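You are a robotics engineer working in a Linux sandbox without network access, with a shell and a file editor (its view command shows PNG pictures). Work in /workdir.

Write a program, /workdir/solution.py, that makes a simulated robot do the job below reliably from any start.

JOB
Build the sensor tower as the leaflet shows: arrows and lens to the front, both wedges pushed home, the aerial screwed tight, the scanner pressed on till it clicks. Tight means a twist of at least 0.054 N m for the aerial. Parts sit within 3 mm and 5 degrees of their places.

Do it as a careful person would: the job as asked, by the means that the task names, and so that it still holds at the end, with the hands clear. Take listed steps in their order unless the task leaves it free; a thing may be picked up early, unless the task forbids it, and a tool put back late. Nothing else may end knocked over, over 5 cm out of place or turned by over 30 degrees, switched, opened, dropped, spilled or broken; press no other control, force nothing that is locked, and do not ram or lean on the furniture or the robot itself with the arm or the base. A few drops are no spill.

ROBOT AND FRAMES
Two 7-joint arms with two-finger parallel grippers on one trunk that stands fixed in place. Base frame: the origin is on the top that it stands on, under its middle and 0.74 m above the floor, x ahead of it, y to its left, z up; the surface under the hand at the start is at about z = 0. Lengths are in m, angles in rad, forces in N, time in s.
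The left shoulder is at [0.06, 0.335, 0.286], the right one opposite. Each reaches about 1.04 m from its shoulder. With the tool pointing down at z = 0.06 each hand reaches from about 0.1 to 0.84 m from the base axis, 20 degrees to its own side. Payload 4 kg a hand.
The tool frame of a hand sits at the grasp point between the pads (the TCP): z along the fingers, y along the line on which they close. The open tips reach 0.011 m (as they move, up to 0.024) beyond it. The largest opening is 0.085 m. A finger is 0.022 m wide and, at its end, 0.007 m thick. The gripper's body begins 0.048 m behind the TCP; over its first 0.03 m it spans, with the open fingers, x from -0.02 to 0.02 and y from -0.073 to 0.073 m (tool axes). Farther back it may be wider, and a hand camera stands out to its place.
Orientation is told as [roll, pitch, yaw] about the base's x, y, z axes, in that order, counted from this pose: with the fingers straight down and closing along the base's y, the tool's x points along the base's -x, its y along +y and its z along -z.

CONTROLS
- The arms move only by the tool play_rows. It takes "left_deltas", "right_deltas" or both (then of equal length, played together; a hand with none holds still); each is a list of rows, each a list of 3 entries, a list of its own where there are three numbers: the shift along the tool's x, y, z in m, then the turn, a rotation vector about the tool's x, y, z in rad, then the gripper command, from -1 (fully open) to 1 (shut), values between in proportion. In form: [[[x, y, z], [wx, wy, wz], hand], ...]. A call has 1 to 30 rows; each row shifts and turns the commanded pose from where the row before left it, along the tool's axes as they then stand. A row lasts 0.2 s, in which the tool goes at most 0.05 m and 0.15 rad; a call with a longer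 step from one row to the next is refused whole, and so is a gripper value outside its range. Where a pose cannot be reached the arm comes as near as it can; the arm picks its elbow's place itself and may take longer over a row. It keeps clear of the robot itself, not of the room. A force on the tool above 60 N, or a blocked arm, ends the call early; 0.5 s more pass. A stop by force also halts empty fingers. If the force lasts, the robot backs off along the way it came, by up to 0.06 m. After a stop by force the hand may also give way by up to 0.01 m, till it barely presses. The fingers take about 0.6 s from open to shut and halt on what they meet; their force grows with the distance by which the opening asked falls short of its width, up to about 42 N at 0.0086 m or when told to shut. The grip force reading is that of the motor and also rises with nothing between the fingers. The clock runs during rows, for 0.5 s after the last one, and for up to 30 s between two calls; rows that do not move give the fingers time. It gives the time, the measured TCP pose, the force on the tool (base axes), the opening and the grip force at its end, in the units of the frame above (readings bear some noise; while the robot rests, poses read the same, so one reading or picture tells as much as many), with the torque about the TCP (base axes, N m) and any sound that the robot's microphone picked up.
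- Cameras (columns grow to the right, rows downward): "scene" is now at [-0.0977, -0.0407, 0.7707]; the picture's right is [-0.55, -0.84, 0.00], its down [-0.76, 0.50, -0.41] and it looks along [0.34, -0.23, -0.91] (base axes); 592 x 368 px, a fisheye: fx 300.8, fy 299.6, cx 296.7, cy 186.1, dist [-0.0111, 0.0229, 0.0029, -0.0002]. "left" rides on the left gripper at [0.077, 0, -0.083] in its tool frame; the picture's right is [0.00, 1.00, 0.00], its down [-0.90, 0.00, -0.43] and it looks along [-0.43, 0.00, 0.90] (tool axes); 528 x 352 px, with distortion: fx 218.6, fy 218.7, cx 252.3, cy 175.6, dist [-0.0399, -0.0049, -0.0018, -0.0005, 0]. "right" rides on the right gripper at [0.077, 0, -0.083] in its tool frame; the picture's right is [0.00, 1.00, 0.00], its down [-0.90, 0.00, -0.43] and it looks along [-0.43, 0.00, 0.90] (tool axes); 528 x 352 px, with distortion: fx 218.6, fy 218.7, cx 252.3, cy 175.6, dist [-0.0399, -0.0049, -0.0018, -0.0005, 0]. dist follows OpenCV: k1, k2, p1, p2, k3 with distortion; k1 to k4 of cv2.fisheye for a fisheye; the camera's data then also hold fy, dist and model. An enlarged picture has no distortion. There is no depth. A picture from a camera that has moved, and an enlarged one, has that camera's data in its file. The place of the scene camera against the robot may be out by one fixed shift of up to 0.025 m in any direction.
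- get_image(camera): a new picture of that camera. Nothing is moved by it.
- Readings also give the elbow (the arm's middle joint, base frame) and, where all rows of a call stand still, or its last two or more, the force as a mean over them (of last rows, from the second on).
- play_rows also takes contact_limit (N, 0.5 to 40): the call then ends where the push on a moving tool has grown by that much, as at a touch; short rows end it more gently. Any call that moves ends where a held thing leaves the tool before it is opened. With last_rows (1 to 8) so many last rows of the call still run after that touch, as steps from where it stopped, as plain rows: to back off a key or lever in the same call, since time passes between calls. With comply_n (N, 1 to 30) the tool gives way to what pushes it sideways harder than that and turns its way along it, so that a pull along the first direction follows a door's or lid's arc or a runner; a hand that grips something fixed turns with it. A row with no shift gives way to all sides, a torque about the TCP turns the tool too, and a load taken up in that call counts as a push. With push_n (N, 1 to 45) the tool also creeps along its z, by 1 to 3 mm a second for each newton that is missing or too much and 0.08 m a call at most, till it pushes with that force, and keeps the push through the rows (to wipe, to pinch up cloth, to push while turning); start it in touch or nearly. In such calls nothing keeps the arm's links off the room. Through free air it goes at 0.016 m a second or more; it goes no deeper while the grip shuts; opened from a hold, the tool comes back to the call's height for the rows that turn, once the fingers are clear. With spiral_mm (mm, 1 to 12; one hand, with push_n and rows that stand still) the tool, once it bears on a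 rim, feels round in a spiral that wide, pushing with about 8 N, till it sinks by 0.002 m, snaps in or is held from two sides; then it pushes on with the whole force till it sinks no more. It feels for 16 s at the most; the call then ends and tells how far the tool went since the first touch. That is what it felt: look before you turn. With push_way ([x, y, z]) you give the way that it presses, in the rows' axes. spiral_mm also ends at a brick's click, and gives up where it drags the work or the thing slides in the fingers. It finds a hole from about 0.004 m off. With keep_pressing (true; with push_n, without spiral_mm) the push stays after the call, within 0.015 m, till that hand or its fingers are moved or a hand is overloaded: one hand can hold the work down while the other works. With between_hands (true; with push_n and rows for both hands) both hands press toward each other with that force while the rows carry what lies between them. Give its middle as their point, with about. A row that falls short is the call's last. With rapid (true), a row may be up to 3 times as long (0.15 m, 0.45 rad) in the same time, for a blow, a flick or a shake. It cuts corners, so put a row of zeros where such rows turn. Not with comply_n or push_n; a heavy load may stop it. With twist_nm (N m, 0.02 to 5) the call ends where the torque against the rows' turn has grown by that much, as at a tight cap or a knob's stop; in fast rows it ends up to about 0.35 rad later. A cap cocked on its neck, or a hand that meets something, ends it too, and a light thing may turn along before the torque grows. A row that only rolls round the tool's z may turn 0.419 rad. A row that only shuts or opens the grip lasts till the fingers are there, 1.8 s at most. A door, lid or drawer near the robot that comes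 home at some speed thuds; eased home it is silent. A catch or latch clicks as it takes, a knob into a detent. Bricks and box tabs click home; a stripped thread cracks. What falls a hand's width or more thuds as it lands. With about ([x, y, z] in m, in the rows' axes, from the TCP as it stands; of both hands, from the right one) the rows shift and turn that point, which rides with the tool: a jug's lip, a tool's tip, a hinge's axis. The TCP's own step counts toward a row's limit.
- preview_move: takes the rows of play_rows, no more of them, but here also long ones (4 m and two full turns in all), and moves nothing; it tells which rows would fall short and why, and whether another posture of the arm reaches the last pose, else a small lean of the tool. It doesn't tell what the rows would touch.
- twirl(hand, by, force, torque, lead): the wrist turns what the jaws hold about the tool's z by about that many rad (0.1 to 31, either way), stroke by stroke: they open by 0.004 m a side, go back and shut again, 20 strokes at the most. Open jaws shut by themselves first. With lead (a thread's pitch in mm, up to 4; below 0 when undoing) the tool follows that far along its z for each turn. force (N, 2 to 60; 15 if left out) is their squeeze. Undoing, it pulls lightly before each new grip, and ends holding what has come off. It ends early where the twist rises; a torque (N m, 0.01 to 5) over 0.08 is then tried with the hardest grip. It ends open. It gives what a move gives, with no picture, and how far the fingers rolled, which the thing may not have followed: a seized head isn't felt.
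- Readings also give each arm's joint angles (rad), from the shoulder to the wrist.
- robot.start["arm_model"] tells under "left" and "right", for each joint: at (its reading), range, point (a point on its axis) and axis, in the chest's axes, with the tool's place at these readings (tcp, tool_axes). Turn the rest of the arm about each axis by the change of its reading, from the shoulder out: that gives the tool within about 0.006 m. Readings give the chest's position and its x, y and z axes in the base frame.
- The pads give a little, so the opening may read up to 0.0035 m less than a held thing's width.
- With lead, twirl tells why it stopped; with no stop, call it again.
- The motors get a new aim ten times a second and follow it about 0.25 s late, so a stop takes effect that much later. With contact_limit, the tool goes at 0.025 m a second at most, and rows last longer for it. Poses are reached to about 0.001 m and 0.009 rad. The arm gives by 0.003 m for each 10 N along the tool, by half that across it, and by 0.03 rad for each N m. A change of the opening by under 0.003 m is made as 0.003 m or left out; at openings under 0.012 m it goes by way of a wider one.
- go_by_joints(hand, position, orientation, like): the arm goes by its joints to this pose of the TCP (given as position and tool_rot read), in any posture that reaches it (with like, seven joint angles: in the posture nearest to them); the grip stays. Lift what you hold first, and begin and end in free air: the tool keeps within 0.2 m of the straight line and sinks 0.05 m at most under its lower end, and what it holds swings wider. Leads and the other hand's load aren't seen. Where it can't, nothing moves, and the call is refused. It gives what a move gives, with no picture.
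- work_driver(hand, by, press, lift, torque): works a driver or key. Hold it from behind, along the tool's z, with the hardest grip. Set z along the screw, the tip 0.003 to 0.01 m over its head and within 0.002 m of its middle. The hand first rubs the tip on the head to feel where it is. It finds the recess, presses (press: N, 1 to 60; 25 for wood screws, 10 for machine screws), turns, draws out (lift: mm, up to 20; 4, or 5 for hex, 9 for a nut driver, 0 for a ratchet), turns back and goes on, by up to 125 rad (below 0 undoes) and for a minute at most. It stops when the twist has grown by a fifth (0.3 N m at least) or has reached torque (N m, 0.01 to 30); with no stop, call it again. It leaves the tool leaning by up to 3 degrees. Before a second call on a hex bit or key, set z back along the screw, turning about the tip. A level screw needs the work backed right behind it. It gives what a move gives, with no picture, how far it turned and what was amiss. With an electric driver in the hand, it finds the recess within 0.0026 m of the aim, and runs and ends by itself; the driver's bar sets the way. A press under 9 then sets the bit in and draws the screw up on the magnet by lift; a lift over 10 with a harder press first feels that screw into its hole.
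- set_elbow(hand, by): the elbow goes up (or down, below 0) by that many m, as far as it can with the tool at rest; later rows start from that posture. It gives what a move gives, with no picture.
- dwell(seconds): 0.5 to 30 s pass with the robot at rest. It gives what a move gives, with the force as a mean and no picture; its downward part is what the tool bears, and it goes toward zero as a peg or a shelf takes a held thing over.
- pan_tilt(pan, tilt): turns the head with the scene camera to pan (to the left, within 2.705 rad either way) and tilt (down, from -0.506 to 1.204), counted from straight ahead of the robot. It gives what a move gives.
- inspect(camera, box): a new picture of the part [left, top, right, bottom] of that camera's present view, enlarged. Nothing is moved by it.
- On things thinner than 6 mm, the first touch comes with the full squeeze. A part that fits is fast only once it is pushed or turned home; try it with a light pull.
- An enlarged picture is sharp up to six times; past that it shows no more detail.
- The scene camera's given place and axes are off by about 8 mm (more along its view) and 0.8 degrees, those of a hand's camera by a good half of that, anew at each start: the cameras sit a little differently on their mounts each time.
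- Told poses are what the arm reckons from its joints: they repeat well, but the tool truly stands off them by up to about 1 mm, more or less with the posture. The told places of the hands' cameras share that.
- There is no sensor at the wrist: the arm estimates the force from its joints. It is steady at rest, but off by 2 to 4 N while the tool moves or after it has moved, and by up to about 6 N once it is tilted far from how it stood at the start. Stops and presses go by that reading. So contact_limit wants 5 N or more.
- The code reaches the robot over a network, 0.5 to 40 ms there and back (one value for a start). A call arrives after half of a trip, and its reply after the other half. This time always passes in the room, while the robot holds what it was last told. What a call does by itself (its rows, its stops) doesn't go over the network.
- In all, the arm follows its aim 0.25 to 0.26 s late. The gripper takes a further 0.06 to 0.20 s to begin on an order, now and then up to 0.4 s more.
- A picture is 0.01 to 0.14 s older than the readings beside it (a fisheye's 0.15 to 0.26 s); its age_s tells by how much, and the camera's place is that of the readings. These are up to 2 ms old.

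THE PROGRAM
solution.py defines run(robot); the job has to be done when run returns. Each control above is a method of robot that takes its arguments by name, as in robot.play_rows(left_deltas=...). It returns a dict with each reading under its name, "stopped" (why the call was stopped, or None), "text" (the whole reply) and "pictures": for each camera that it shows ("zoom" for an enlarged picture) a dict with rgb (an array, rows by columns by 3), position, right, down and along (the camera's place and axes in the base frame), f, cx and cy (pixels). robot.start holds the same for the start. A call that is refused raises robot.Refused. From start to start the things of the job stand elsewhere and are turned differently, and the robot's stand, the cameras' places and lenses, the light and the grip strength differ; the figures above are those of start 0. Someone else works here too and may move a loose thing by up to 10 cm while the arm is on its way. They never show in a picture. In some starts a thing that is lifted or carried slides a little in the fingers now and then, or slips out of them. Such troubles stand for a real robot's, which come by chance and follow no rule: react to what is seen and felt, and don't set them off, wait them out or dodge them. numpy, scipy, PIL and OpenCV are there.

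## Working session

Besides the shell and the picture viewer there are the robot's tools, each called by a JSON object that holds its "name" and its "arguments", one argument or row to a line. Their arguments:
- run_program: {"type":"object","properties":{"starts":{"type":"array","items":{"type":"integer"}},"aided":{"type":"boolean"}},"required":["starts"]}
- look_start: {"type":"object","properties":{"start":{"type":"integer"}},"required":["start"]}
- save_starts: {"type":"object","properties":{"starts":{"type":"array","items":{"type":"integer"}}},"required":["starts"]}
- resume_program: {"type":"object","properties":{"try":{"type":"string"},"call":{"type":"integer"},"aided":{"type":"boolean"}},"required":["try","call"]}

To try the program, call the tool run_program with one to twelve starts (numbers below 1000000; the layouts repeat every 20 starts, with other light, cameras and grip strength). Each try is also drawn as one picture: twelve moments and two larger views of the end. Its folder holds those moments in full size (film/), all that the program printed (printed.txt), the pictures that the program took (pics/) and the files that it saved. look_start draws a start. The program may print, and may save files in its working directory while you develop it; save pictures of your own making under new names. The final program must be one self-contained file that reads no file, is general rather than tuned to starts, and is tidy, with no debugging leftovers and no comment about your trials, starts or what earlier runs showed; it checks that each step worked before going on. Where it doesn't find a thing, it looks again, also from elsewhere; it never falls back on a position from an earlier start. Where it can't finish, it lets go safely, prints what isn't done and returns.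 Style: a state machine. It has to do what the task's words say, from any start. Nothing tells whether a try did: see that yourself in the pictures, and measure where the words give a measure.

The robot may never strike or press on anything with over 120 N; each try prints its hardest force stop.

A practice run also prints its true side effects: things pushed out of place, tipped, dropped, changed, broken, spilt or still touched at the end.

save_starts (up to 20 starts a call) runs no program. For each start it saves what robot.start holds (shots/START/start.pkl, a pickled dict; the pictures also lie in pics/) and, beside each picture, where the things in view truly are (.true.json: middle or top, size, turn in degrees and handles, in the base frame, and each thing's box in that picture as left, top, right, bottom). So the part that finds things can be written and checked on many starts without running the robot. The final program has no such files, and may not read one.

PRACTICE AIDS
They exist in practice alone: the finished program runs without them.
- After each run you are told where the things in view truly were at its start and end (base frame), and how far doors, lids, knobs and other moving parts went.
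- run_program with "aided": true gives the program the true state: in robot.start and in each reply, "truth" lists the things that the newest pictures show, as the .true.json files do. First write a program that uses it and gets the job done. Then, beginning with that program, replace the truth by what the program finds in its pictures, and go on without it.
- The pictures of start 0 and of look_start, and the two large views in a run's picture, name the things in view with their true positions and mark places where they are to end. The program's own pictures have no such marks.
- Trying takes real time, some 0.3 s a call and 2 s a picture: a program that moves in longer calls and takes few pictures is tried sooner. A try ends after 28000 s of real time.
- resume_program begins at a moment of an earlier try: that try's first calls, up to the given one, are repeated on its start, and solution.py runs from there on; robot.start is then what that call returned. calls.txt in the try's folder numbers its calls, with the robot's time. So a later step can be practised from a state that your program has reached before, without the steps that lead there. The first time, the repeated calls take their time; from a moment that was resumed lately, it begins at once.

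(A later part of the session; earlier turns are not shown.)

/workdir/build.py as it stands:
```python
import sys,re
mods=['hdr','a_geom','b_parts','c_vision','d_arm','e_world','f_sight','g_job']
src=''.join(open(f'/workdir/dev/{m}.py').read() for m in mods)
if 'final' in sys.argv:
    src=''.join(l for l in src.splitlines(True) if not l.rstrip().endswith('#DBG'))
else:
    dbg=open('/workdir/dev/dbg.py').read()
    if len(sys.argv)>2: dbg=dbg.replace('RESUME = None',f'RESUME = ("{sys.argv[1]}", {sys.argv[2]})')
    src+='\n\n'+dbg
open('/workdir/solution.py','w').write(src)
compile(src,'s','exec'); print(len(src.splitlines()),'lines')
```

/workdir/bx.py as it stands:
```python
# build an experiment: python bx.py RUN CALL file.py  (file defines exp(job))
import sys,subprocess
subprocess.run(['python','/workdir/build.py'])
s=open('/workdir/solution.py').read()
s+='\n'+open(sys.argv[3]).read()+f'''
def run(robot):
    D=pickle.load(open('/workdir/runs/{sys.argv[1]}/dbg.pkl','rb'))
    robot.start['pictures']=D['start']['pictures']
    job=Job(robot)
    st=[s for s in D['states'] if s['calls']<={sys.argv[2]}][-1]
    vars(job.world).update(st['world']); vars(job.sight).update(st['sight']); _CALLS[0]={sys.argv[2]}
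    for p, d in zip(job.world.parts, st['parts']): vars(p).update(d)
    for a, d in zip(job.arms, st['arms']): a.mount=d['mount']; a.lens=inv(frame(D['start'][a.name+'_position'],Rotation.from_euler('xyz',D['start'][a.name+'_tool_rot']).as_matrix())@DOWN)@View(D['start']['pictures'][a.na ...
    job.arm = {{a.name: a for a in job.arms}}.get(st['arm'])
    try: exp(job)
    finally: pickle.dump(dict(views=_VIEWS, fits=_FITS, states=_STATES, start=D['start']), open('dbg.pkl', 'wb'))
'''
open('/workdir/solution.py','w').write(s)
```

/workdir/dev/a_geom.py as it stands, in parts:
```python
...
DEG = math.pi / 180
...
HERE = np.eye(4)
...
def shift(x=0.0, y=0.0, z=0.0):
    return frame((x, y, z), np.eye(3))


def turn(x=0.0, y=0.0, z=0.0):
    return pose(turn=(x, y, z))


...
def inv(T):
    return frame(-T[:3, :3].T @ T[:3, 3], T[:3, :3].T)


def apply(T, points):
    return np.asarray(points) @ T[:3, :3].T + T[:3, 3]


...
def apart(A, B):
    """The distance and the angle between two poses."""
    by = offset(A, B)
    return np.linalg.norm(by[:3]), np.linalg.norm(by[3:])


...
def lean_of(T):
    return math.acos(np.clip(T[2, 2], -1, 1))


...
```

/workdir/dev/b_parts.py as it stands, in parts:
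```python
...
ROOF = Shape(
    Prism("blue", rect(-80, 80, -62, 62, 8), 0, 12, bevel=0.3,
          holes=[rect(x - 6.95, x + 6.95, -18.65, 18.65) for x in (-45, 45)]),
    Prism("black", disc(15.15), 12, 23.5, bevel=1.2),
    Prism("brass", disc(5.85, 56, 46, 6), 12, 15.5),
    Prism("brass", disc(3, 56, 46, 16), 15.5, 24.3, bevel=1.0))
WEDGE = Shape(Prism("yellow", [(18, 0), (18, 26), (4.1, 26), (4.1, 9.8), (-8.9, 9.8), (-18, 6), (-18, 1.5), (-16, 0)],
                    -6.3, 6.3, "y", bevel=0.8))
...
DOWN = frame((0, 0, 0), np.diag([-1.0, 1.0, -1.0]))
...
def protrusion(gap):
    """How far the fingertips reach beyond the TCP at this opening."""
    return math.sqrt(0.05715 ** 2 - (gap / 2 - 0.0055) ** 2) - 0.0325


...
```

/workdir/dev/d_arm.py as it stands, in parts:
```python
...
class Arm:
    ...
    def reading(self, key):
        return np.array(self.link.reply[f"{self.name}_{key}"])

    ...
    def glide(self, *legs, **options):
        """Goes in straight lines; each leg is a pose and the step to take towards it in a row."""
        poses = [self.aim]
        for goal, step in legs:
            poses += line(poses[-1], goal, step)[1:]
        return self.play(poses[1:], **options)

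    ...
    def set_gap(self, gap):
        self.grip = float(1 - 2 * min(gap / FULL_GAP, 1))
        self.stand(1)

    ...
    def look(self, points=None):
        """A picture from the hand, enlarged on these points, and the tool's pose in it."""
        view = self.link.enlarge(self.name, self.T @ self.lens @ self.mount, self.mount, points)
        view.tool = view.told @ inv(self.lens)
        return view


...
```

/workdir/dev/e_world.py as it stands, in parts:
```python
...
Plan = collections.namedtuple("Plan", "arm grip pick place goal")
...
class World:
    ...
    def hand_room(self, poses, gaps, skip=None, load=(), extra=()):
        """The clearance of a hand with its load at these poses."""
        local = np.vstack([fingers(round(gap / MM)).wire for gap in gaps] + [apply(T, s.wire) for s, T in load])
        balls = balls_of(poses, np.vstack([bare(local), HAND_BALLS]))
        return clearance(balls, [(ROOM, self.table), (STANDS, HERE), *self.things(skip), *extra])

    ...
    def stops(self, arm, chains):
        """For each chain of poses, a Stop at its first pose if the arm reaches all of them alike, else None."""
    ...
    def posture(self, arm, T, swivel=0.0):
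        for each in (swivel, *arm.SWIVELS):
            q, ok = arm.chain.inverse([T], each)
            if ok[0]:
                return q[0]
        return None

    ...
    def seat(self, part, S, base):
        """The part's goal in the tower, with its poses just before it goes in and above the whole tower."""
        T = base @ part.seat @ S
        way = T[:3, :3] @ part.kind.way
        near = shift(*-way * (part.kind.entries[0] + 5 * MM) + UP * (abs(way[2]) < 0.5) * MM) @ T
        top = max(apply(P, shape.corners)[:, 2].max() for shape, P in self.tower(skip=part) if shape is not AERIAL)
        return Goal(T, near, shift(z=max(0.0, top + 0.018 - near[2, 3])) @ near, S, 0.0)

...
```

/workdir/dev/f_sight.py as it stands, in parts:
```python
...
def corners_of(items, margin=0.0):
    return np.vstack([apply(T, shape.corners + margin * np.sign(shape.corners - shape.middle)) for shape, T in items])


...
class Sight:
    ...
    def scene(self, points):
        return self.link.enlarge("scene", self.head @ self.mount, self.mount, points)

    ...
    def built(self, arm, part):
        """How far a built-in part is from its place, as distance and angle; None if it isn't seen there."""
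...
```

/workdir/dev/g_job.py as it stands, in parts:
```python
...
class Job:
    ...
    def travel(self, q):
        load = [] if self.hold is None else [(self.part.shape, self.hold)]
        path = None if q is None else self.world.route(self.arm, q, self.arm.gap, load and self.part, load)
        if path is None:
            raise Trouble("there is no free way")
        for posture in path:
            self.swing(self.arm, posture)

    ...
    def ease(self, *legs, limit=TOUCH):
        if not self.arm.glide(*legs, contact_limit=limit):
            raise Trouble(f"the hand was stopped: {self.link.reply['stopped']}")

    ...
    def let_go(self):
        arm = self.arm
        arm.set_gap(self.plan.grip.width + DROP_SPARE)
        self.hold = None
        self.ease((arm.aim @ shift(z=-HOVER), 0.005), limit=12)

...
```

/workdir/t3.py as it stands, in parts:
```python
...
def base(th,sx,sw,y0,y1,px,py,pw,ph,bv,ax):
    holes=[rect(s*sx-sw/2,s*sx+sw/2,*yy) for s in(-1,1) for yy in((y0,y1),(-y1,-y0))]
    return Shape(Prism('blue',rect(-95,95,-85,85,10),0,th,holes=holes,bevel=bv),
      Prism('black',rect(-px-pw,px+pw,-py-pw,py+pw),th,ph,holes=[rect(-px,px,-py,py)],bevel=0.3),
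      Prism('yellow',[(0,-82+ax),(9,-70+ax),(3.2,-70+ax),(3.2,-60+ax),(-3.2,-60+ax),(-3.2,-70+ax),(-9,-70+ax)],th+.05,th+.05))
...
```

View /workdir/m.png

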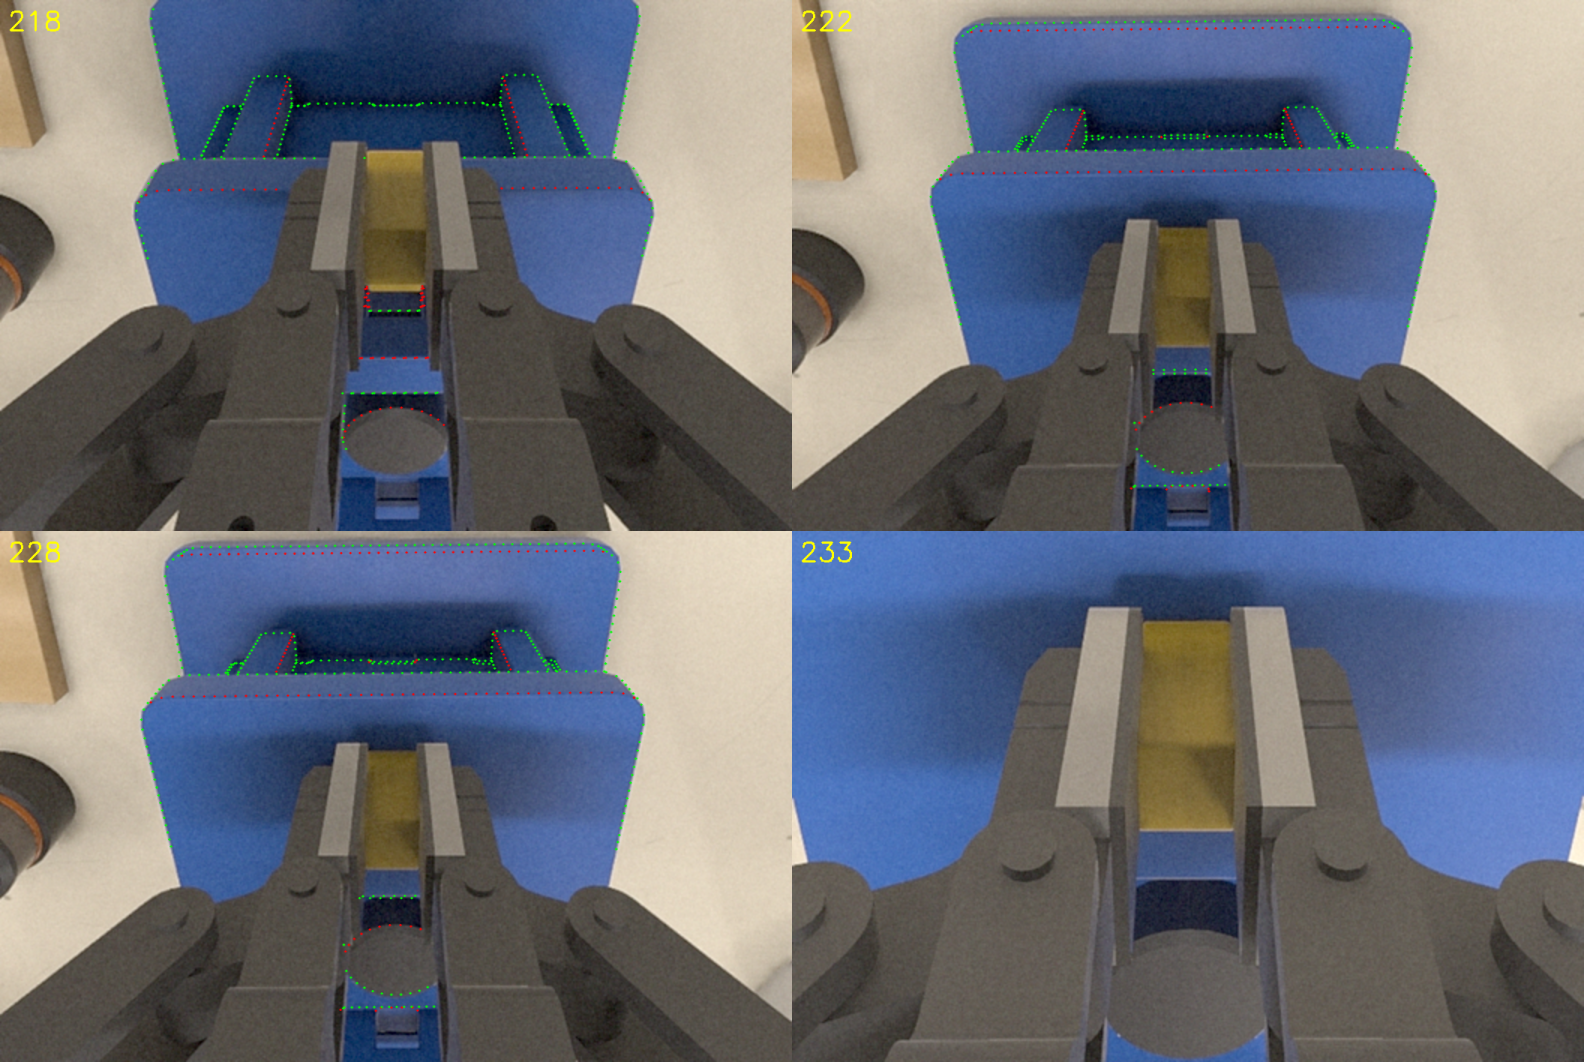

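```bash
cd /workdir; tail -22 runs/015_start0/calls.txt | head -8; cat > dev/x3.py <<'E'
def exp(job):
    w=job.world; a=job.arm=max(job.arms,key=lambda a:a.reading("grip_force")); R=job.link.robot
    o=job.arms[a is job.arms[0]]
    job.part=p=w.parts[7]; p.T=None
    g=[g for g in p.kind.grips if lean_of(g.T@DOWN)<.01]
    g=min(g,key=lambda g:apart(w.base@p.seat@g.T,a.T)[1])
    job.plan=Plan(a,g,None,None,None); job.hold=inv(g.T); job.goal=w.seat(p,HERE,w.base)
    p.spot=p.seat
    job.sight.scene(apply(w.leaflet,[(0,20,0),(-.1,.0,.0),(-.1,-.21,0),(0,0,.14),(0,-.21,.14)][1:]))
    job.let_go(); job.sight.built(a,p)
    def side():
        T=w.base@p.seat
        for yaw in (90,-90):
            X=T@turn(z=yaw*DEG)@turn(y=-45*DEG)@DOWN
            X=shift(*apply(T,(-.005,0,.012))-apply(X@a.lens,(0,0,.2)))@X
            q=w.posture(a,X)
            if q is not None and w.hand_room([X],[a.gap])>.02:
                job.travel(q); a.look(corners_of([(WEDGE,T)],0.015)); return
    side()
    T=w.base@p.seat@shift(0.0047,0,0.0175)
    tools=[T@turn(z=y*DEG)@DOWN@shift(z=0.0055-protrusion(.0265)) for y in (90,-90)]
    st=[s for s in w.stops(a,[[t,t@shift(z=-.05)] for t in tools]) if s][0]
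    a.set_gap(0.0385)
    job.travel(w.posture(a,st.T@shift(z=-.05)))
    job.sight.built(a,p)
    T=w.base@p.seat@shift(0.0047,0,0.0175)
    tool=min([T@turn(z=y*DEG)@DOWN@shift(z=0.0055-protrusion(.0265)) for y in (90,-90)],key=lambda t:apart(t,a.T)[1])
    a.glide((tool@shift(z=-.05),.005)); job.ease((tool,.003))
    a.look(corners_of([(WEDGE,T)],0.015))
    for gp in (0.030,0.027,0.024,0):
        a.set_gap(gp)
    a.look(corners_of([(WEDGE,T)],0.015))
    a.set_gap(0.0385); job.ease((tool@shift(z=-.06),.005))
    job.sight.built(a,p); side()
E
python bx.py 012_start0 228 dev/x3.py
```

```text
213 374.1 s inspect
214 374.9 s play_rows
215 374.9 s inspect
216 375.3 s inspect
217 375.4 s inspect
218 375.7 s inspect
219 378.1 s play_rows
220 383.0 s play_rows
1747 lines
```

{"name": "resume_program", "arguments": {
  "try": "015_start0",
  "call": 228
}}

```text
start 0: the program ran to its end; ended at 414 s after 18 calls; force stops 0; side effects: none; picture: runs/016_start0/film.png
truly, at the start (base frame, m): tower base middle [0.229, -0.056, 0.011], turned -177.0 degrees; gyro module middle [0.167, -0.197, 0.011], turned 52.0 degrees; tabbed side wall middle [0.375, 0.195, 0.07], turned -90.0 degrees; tabbed side wall middle [0.425, 0.195, 0.07], turned -90.0 degrees; notched front panel middle [0.275, 0.195, 0.047], turned -90.0 degrees; windowed rear panel middle [0.325, 0.195, 0.047], turned -90.0 degrees; camera middle [0.406, -0.02, 0.015], turned -122.0 degrees; roof plate middle [0.405, -0.272, 0.012], turned -88.0 degrees; wedge middle [0.294, -0.314, 0.013], turned -118.0 degrees; wedge middle [0.328, -0.436, 0.013], turned -97.0 degrees; laser scanner middle [0.189, 0.128, 0.024], turned -82.0 degrees; aerial middle [0.4, 0.103, 0.055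], turned -90.0 degrees; leaflet middle [0.584, -0.055, 0.133], turned -90.0 degrees; panel holder middle [0.35, 0.18, 0.017], turned -90.0 degrees
truly, at the end (base frame, m): tower base middle [0.229, -0.055, 0.011], turned -177.0 degrees; tabbed side wall middle [0.184, -0.057, 0.063], turned -87.0 degrees; tabbed side wall middle [0.274, -0.052, 0.063], turned -87.0 degrees; notched front panel middle [0.226, -0.01, 0.052], turned -177.0 degrees; windowed rear panel middle [0.231, -0.1, 0.052], turned -177.0 degrees; roof plate middle [0.229, -0.055, 0.099], turned -177.0 degrees; wedge middle [0.276, -0.053, 0.112], turned 3.0 degrees; wedge middle [0.328, -0.436, 0.013], turned -97.0 degrees; laser scanner middle [0.189, 0.128, 0.024], turned -82.0 degrees; aerial middle [0.399, 0.103, 0.055], turned -90.0 degrees; panel holder middle [0.349, 0.18, 0.017], turned -90.0 degrees; leaflet middle [0.584, -0.055, 0.133], turned -90.0 degrees
```

```bash
cd /workdir; cut -c1-300 runs/016_start0/notes.txt | grep -v error; python show.py 016 $(grep view runs/016_start0/notes.txt | awk '{print substr($1,2)":-"}' | sed -n '1p;3p;5p;6p;8p') c3 x0.66
```

```text
      #229 view scene f=1636
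      #230 t=386.6 play_rows left 1  p=[288.8 -50.6 131.5] F=[2.0, 2.0, -0.4] gap=0.0204 gf=0.0   
      #231 t=390.1 play_rows left 15 {'contact_limit': 12} p=[288.3 -51.5 202. ] F=[0.2, 0.2, -2.8] gap=0.0204 gf=0.1   
      #232 view left f=375
   built 1.73 0.99 0.83 [ 0.14 -0.43  1.8  -0.12 -0.1   0.  ]
      #233 t=391.2 play_rows left 1  p=[288.3 -51.5 201.9] F=[0.2, 0.2, -2.8] gap=0.0385 gf=0.2   
      #234 t=396.4 go_by_joints left   p=[280.5 -52.5 184.9] F=[-1.2, 0.0, -2.2] gap=0.0385 gf=0.0   
      #235 view left f=333
   built 1.75 1.0 0.66 [-0.13 -0.96  1.52  0.55 -0.29 -0.03]
      #236 t=397.3 play_rows left 1  p=[280.9 -51.6 185.9] F=[-1.5, -1.1, -0.4] gap=0.0385 gf=0.1   
      #237 t=401.2 play_rows left 17 {'contact_limit': 7} p=[280.1 -51.4 136.3] F=[-0.3, 0.2, -0.1] gap=0.0385 gf=0.1   
      #238 view left f=483
      #239 t=402.1 play_rows left 1  p=[280.1 -51.4 136.2] F=[-0.3, 0.2, 0.0] gap=0.0303 gf=0.1   
      #240 t=403.3 play_rows left 1  p=[280.1 -51.4 136.2] F=[-0.3, 0.2, -0.1] gap=0.0278 gf=0.0   
      #241 t=404.5 play_rows left 1  p=[280.2 -51.4 136.2] F=[0.3, 0.0, -0.3] gap=0.0266 gf=7.3   
      #242 t=410.0 play_rows left 1  p=[280.3 -51.4 136.3] F=[0.2, 0.0, 0.0] gap=0.0263 gf=41.6   
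      #243 view left f=485
      #244 t=410.9 play_rows left 1  p=[280.3 -51.4 136.2] F=[-0.4, 0.0, -0.3] gap=0.0385 gf=0.0   
      #245 t=413.9 play_rows left 12 {'contact_limit': 7} p=[280. -52. 197.] F=[-0.4, -0.1, -1.4] gap=0.0385 gf=0.0   
      #246 view left f=356
   built 1.71 1.0 0.7 [ 0.1  -0.7   1.34  0.33 -0.06  0.12]
```

View /workdir/m.png

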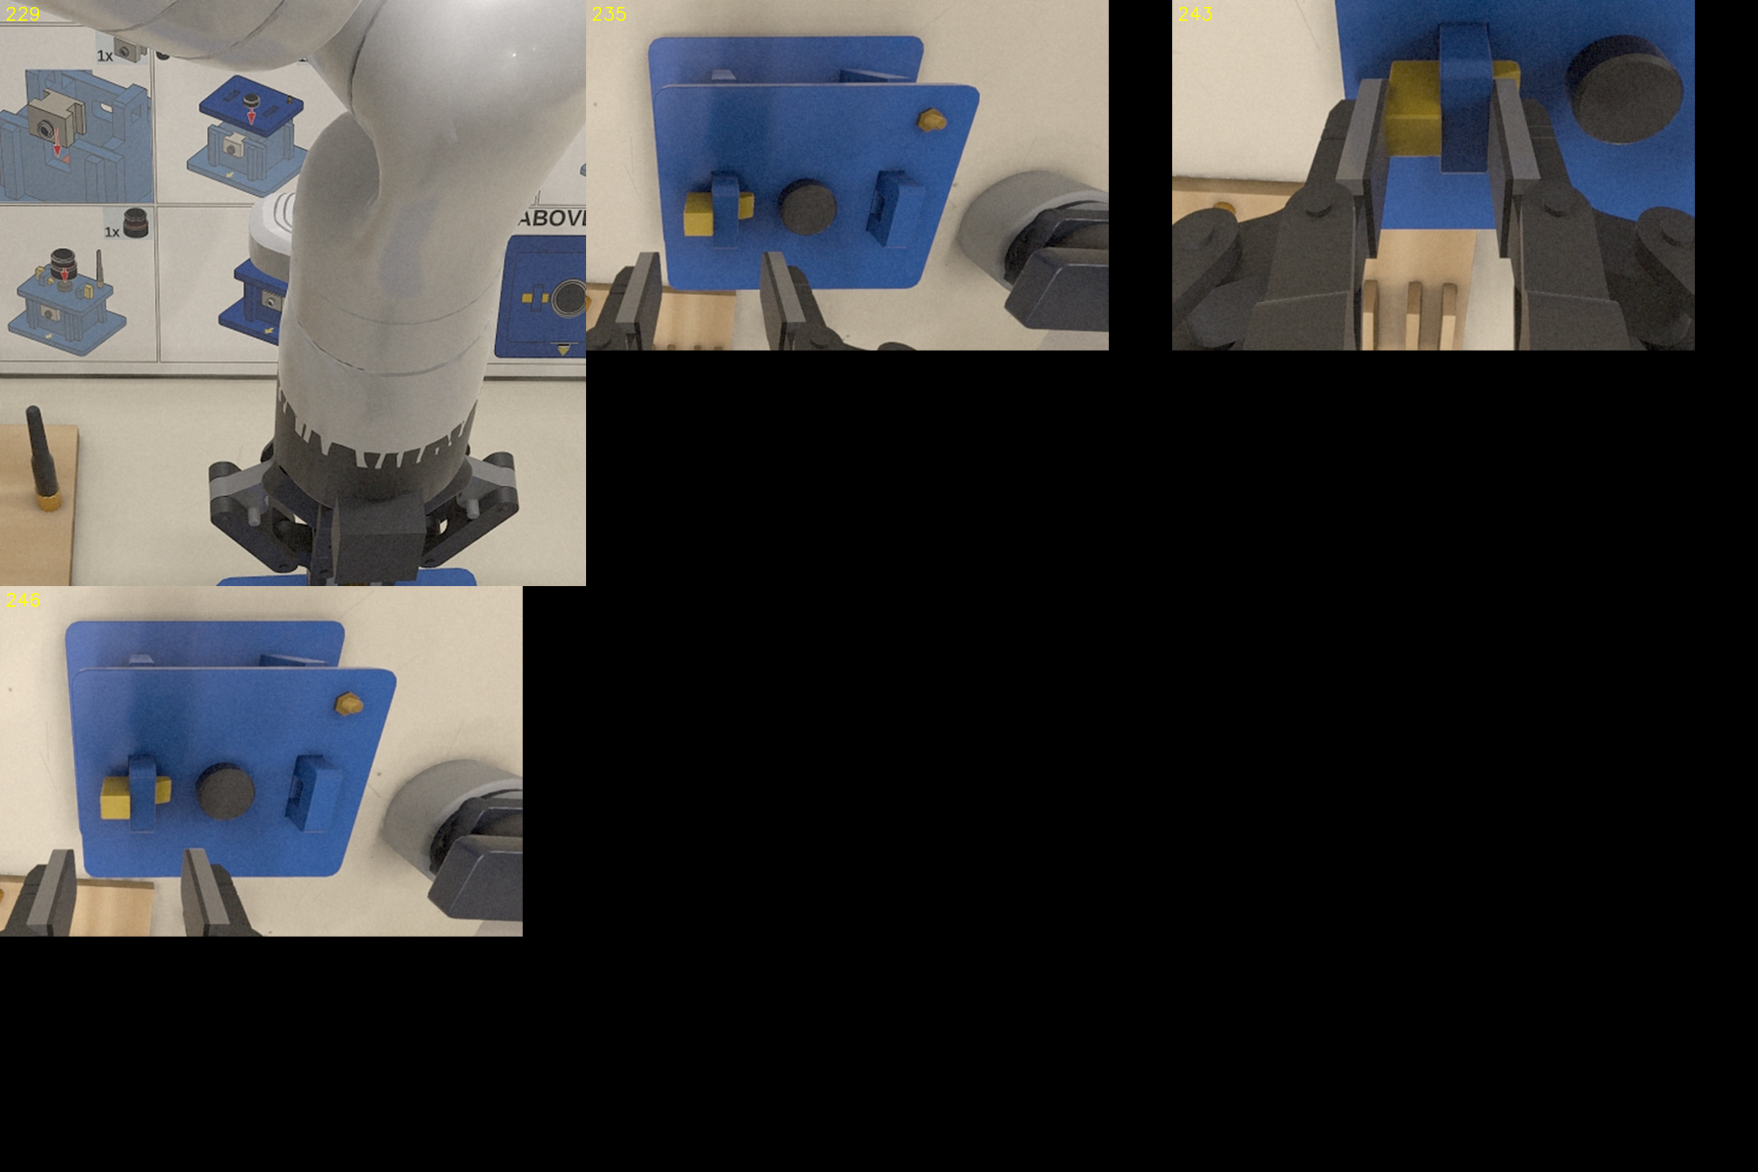

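```bash
cd /workdir; cat > dev/x4.py <<'E'
def exp(job):
    w=job.world; a=job.arm=job.arms[0]; R=job.link.robot
    job.part=p=w.parts[7]; p.T=None; p.spot=p.seat
    if a.gap>.02:
        job.sight.built(a,p)
        g=[g for g in p.kind.grips if lean_of(g.T@DOWN)<.01]
        g=min(g,key=lambda g:w.base[:3,:3].dot((p.seat@g.T)[:3,0]).dot([-1,0,0]))
        tool=w.base@shift(z=.001)@p.seat@g.T
        a.set_gap(.022)
        job.travel(w.posture(a,tool@shift(z=-.05))); job.ease((tool,.003)); a.set_gap(0)
    out=(w.base@p.seat)[:3,0]
    for k in range(4):
        a.glide((shift(*out*.003)@a.aim,.001))
        a.look(corners_of([(ROOF,w.base@shift(z=.086))],0.0))
    a.set_gap(.022); a.glide((a.aim@shift(z=-.05),.005)); a.look(corners_of([(ROOF,w.base@shift(z=.086))],0.0))
E
python bx.py 012_start0 246 dev/x4.py
```

```text
1747 lines
```

{"name": "resume_program", "arguments": {
  "try": "016_start0",
  "call": 246
}}

```text
start 0: the program ran to its end; ended at 433 s after 16 calls; force stops 0; side effects: none; picture: runs/017_start0/film.png
truly, at the start (base frame, m): tower base middle [0.229, -0.056, 0.011], turned -177.0 degrees; gyro module middle [0.167, -0.197, 0.011], turned 52.0 degrees; tabbed side wall middle [0.375, 0.195, 0.07], turned -90.0 degrees; tabbed side wall middle [0.425, 0.195, 0.07], turned -90.0 degrees; notched front panel middle [0.275, 0.195, 0.047], turned -90.0 degrees; windowed rear panel middle [0.325, 0.195, 0.047], turned -90.0 degrees; camera middle [0.406, -0.02, 0.015], turned -122.0 degrees; roof plate middle [0.405, -0.272, 0.012], turned -88.0 degrees; wedge middle [0.294, -0.314, 0.013], turned -118.0 degrees; wedge middle [0.328, -0.436, 0.013], turned -97.0 degrees; laser scanner middle [0.189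, 0.128, 0.024], turned -82.0 degrees; aerial middle [0.4, 0.103, 0.055], turned -90.0 degrees; leaflet middle [0.584, -0.055, 0.133], turned -90.0 degrees; panel holder middle [0.35, 0.18, 0.017], turned -90.0 degrees
truly, at the end (base frame, m): tower base middle [0.229, -0.055, 0.011], turned -177.0 degrees; tabbed side wall middle [0.184, -0.057, 0.063], turned -87.0 degrees; tabbed side wall middle [0.274, -0.052, 0.063], turned -87.0 degrees; notched front panel middle [0.226, -0.01, 0.052], turned -177.0 degrees; windowed rear panel middle [0.231, -0.1, 0.052], turned -177.0 degrees; roof plate middle [0.229, -0.055, 0.099], turned -177.0 degrees; wedge middle [0.288, -0.051, 0.112], turned 3.0 degrees; wedge middle [0.328, -0.436, 0.013], turned -97.0 degrees; laser scanner middle [0.189, 0.128, 0.024], turned -82.0 degrees; aerial middle [0.399, 0.103, 0.055], turned -90.0 degrees; leaflet middle [0.584, -0.055, 0.133], turned -90.0 degrees; panel holder middle [0.349, 0.18, 0.017], turned -90.0 degrees
```

{"name": "resume_program", "arguments": {
  "try": "015_start0",
  "call": 228
}}

```text
start 0: the program ran to its end; ended at 394 s after 11 calls; force stops 0; side effects: none; picture: runs/018_start0/film.png
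truly, at the start (base frame, m): tower base middle [0.229, -0.056, 0.011], turned -177.0 degrees; gyro module middle [0.167, -0.197, 0.011], turned 52.0 degrees; tabbed side wall middle [0.375, 0.195, 0.07], turned -90.0 degrees; tabbed side wall middle [0.425, 0.195, 0.07], turned -90.0 degrees; notched front panel middle [0.275, 0.195, 0.047], turned -90.0 degrees; windowed rear panel middle [0.325, 0.195, 0.047], turned -90.0 degrees; camera middle [0.406, -0.02, 0.015], turned -122.0 degrees; roof plate middle [0.405, -0.272, 0.012], turned -88.0 degrees; wedge middle [0.294, -0.314, 0.013], turned -118.0 degrees; wedge middle [0.328, -0.436, 0.013], turned -97.0 degrees; laser scanner middle [0.189, 0.128, 0.024], turned -82.0 degrees; aerial middle [0.4, 0.103, 0.055], turned -90.0 degrees; leaflet middle [0.584, -0.055, 0.133], turned -90.0 degrees; panel holder middle [0.35, 0.18, 0.017], turned -90.0 degrees
truly, at the end (base frame, m): tower base middle [0.229, -0.054, 0.011], turned -177.0 degrees; tabbed side wall middle [0.184, -0.057, 0.063], turned -87.0 degrees; tabbed side wall middle [0.274, -0.052, 0.063], turned -87.0 degrees; notched front panel middle [0.226, -0.01, 0.052], turned -177.0 degrees; windowed rear panel middle [0.231, -0.1, 0.052], turned -177.0 degrees; roof plate middle [0.229, -0.054, 0.099], turned -177.0 degrees; wedge middle [0.284, -0.052, 0.112], turned 3.0 degrees; wedge middle [0.328, -0.436, 0.013], turned -97.0 degrees; laser scanner middle [0.189, 0.128, 0.024], turned -82.0 degrees; aerial middle [0.399, 0.103, 0.055], turned -90.0 degrees; leaflet middle [0.584, -0.055, 0.133], turned -90.0 degrees; panel holder middle [0.349, 0.18, 0.017], turned -90.0 degrees
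```

```bash
cd /workdir; cut -c1-200 runs/017_start0/notes.txt runs/018_start0/notes.txt | grep -v "error\|view"
```

```text
   built 1.7 1.0 0.67 [ 0.07 -0.7   1.32  0.29 -0.26  0.17]
      #248 t=414.9 play_rows left 1  p=[280.  -51.8 196.9] F=[-0.4, -0.2, -1.5] gap=0.0226 gf=0.0   
      #249 t=420.1 go_by_joints left   p=[291.8 -51.5 182.2] F=[-1.4, -0.2, -0.9] gap=0.0226 gf=0.0   
      #250 t=424.0 play_rows left 17 {'contact_limit': 7} p=[292.2 -50.9 132.8] F=[-1.0, 1.5, -0.4] gap=0.0226 gf=0.1   
      #251 t=424.9 play_rows left 1  p=[292.2 -50.8 132.8] F=[-0.9, 1.2, 0.0] gap=0.0129 gf=41.8   
      #252 t=426.2 play_rows left 4  p=[295.2 -51.  132.7] F=[-1.6, 0.7, -1.5] gap=0.0129 gf=41.6   
      #254 t=427.5 play_rows left 4  p=[298.2 -50.9 132.6] F=[-0.7, 0.6, -0.4] gap=0.0129 gf=41.7   
      #256 t=428.9 play_rows left 4  p=[301.2 -51.  132.6] F=[0.2, 1.8, -0.6] gap=0.0129 gf=41.5   
      #258 t=430.0 play_rows left 3  p=[303.9 -50.1 132.6] F=[-1.2, 0.6, 1.9] gap=0.0129 gf=41.6   
      #260 t=430.9 play_rows left 1  p=[303.9 -50.1 132.6] F=[-1.3, 0.7, 1.7] gap=0.0226 gf=0.0   
      #261 t=433.4 play_rows left 10  p=[304.  -50.1 183.4] F=[-1.7, -0.9, -1.7] gap=0.0226 gf=0.0   
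      #247 t=386.8 play_rows left 3  p=[291.2 -50.6 131.4] F=[-1.0, 2.6, 0.4] gap=0.0129 gf=41.9   
      #249 t=387.9 play_rows left 3  p=[294.7 -50.8 131.4] F=[-0.1, -0.1, -0.5] gap=0.0129 gf=42.0   
      #251 t=389.0 play_rows left 3  p=[296.8 -50.9 131.4] F=[-0.4, -0.3, -0.7] gap=0.0129 gf=41.8   
      #253 t=390.1 play_rows left 3  p=[300.2 -50.6 131.5] F=[-0.3, 0.1, -0.5] gap=0.0129 gf=41.9   
      #255 t=391.1 play_rows left 1  p=[300.1 -50.5 131.4] F=[-0.2, 0.0, -0.7] gap=0.0226 gf=0.1   
      #256 t=393.6 play_rows left 10  p=[299.9 -50.2 181.3] F=[-0.5, -0.4, 0.2] gap=0.0226 gf=0.1   
```

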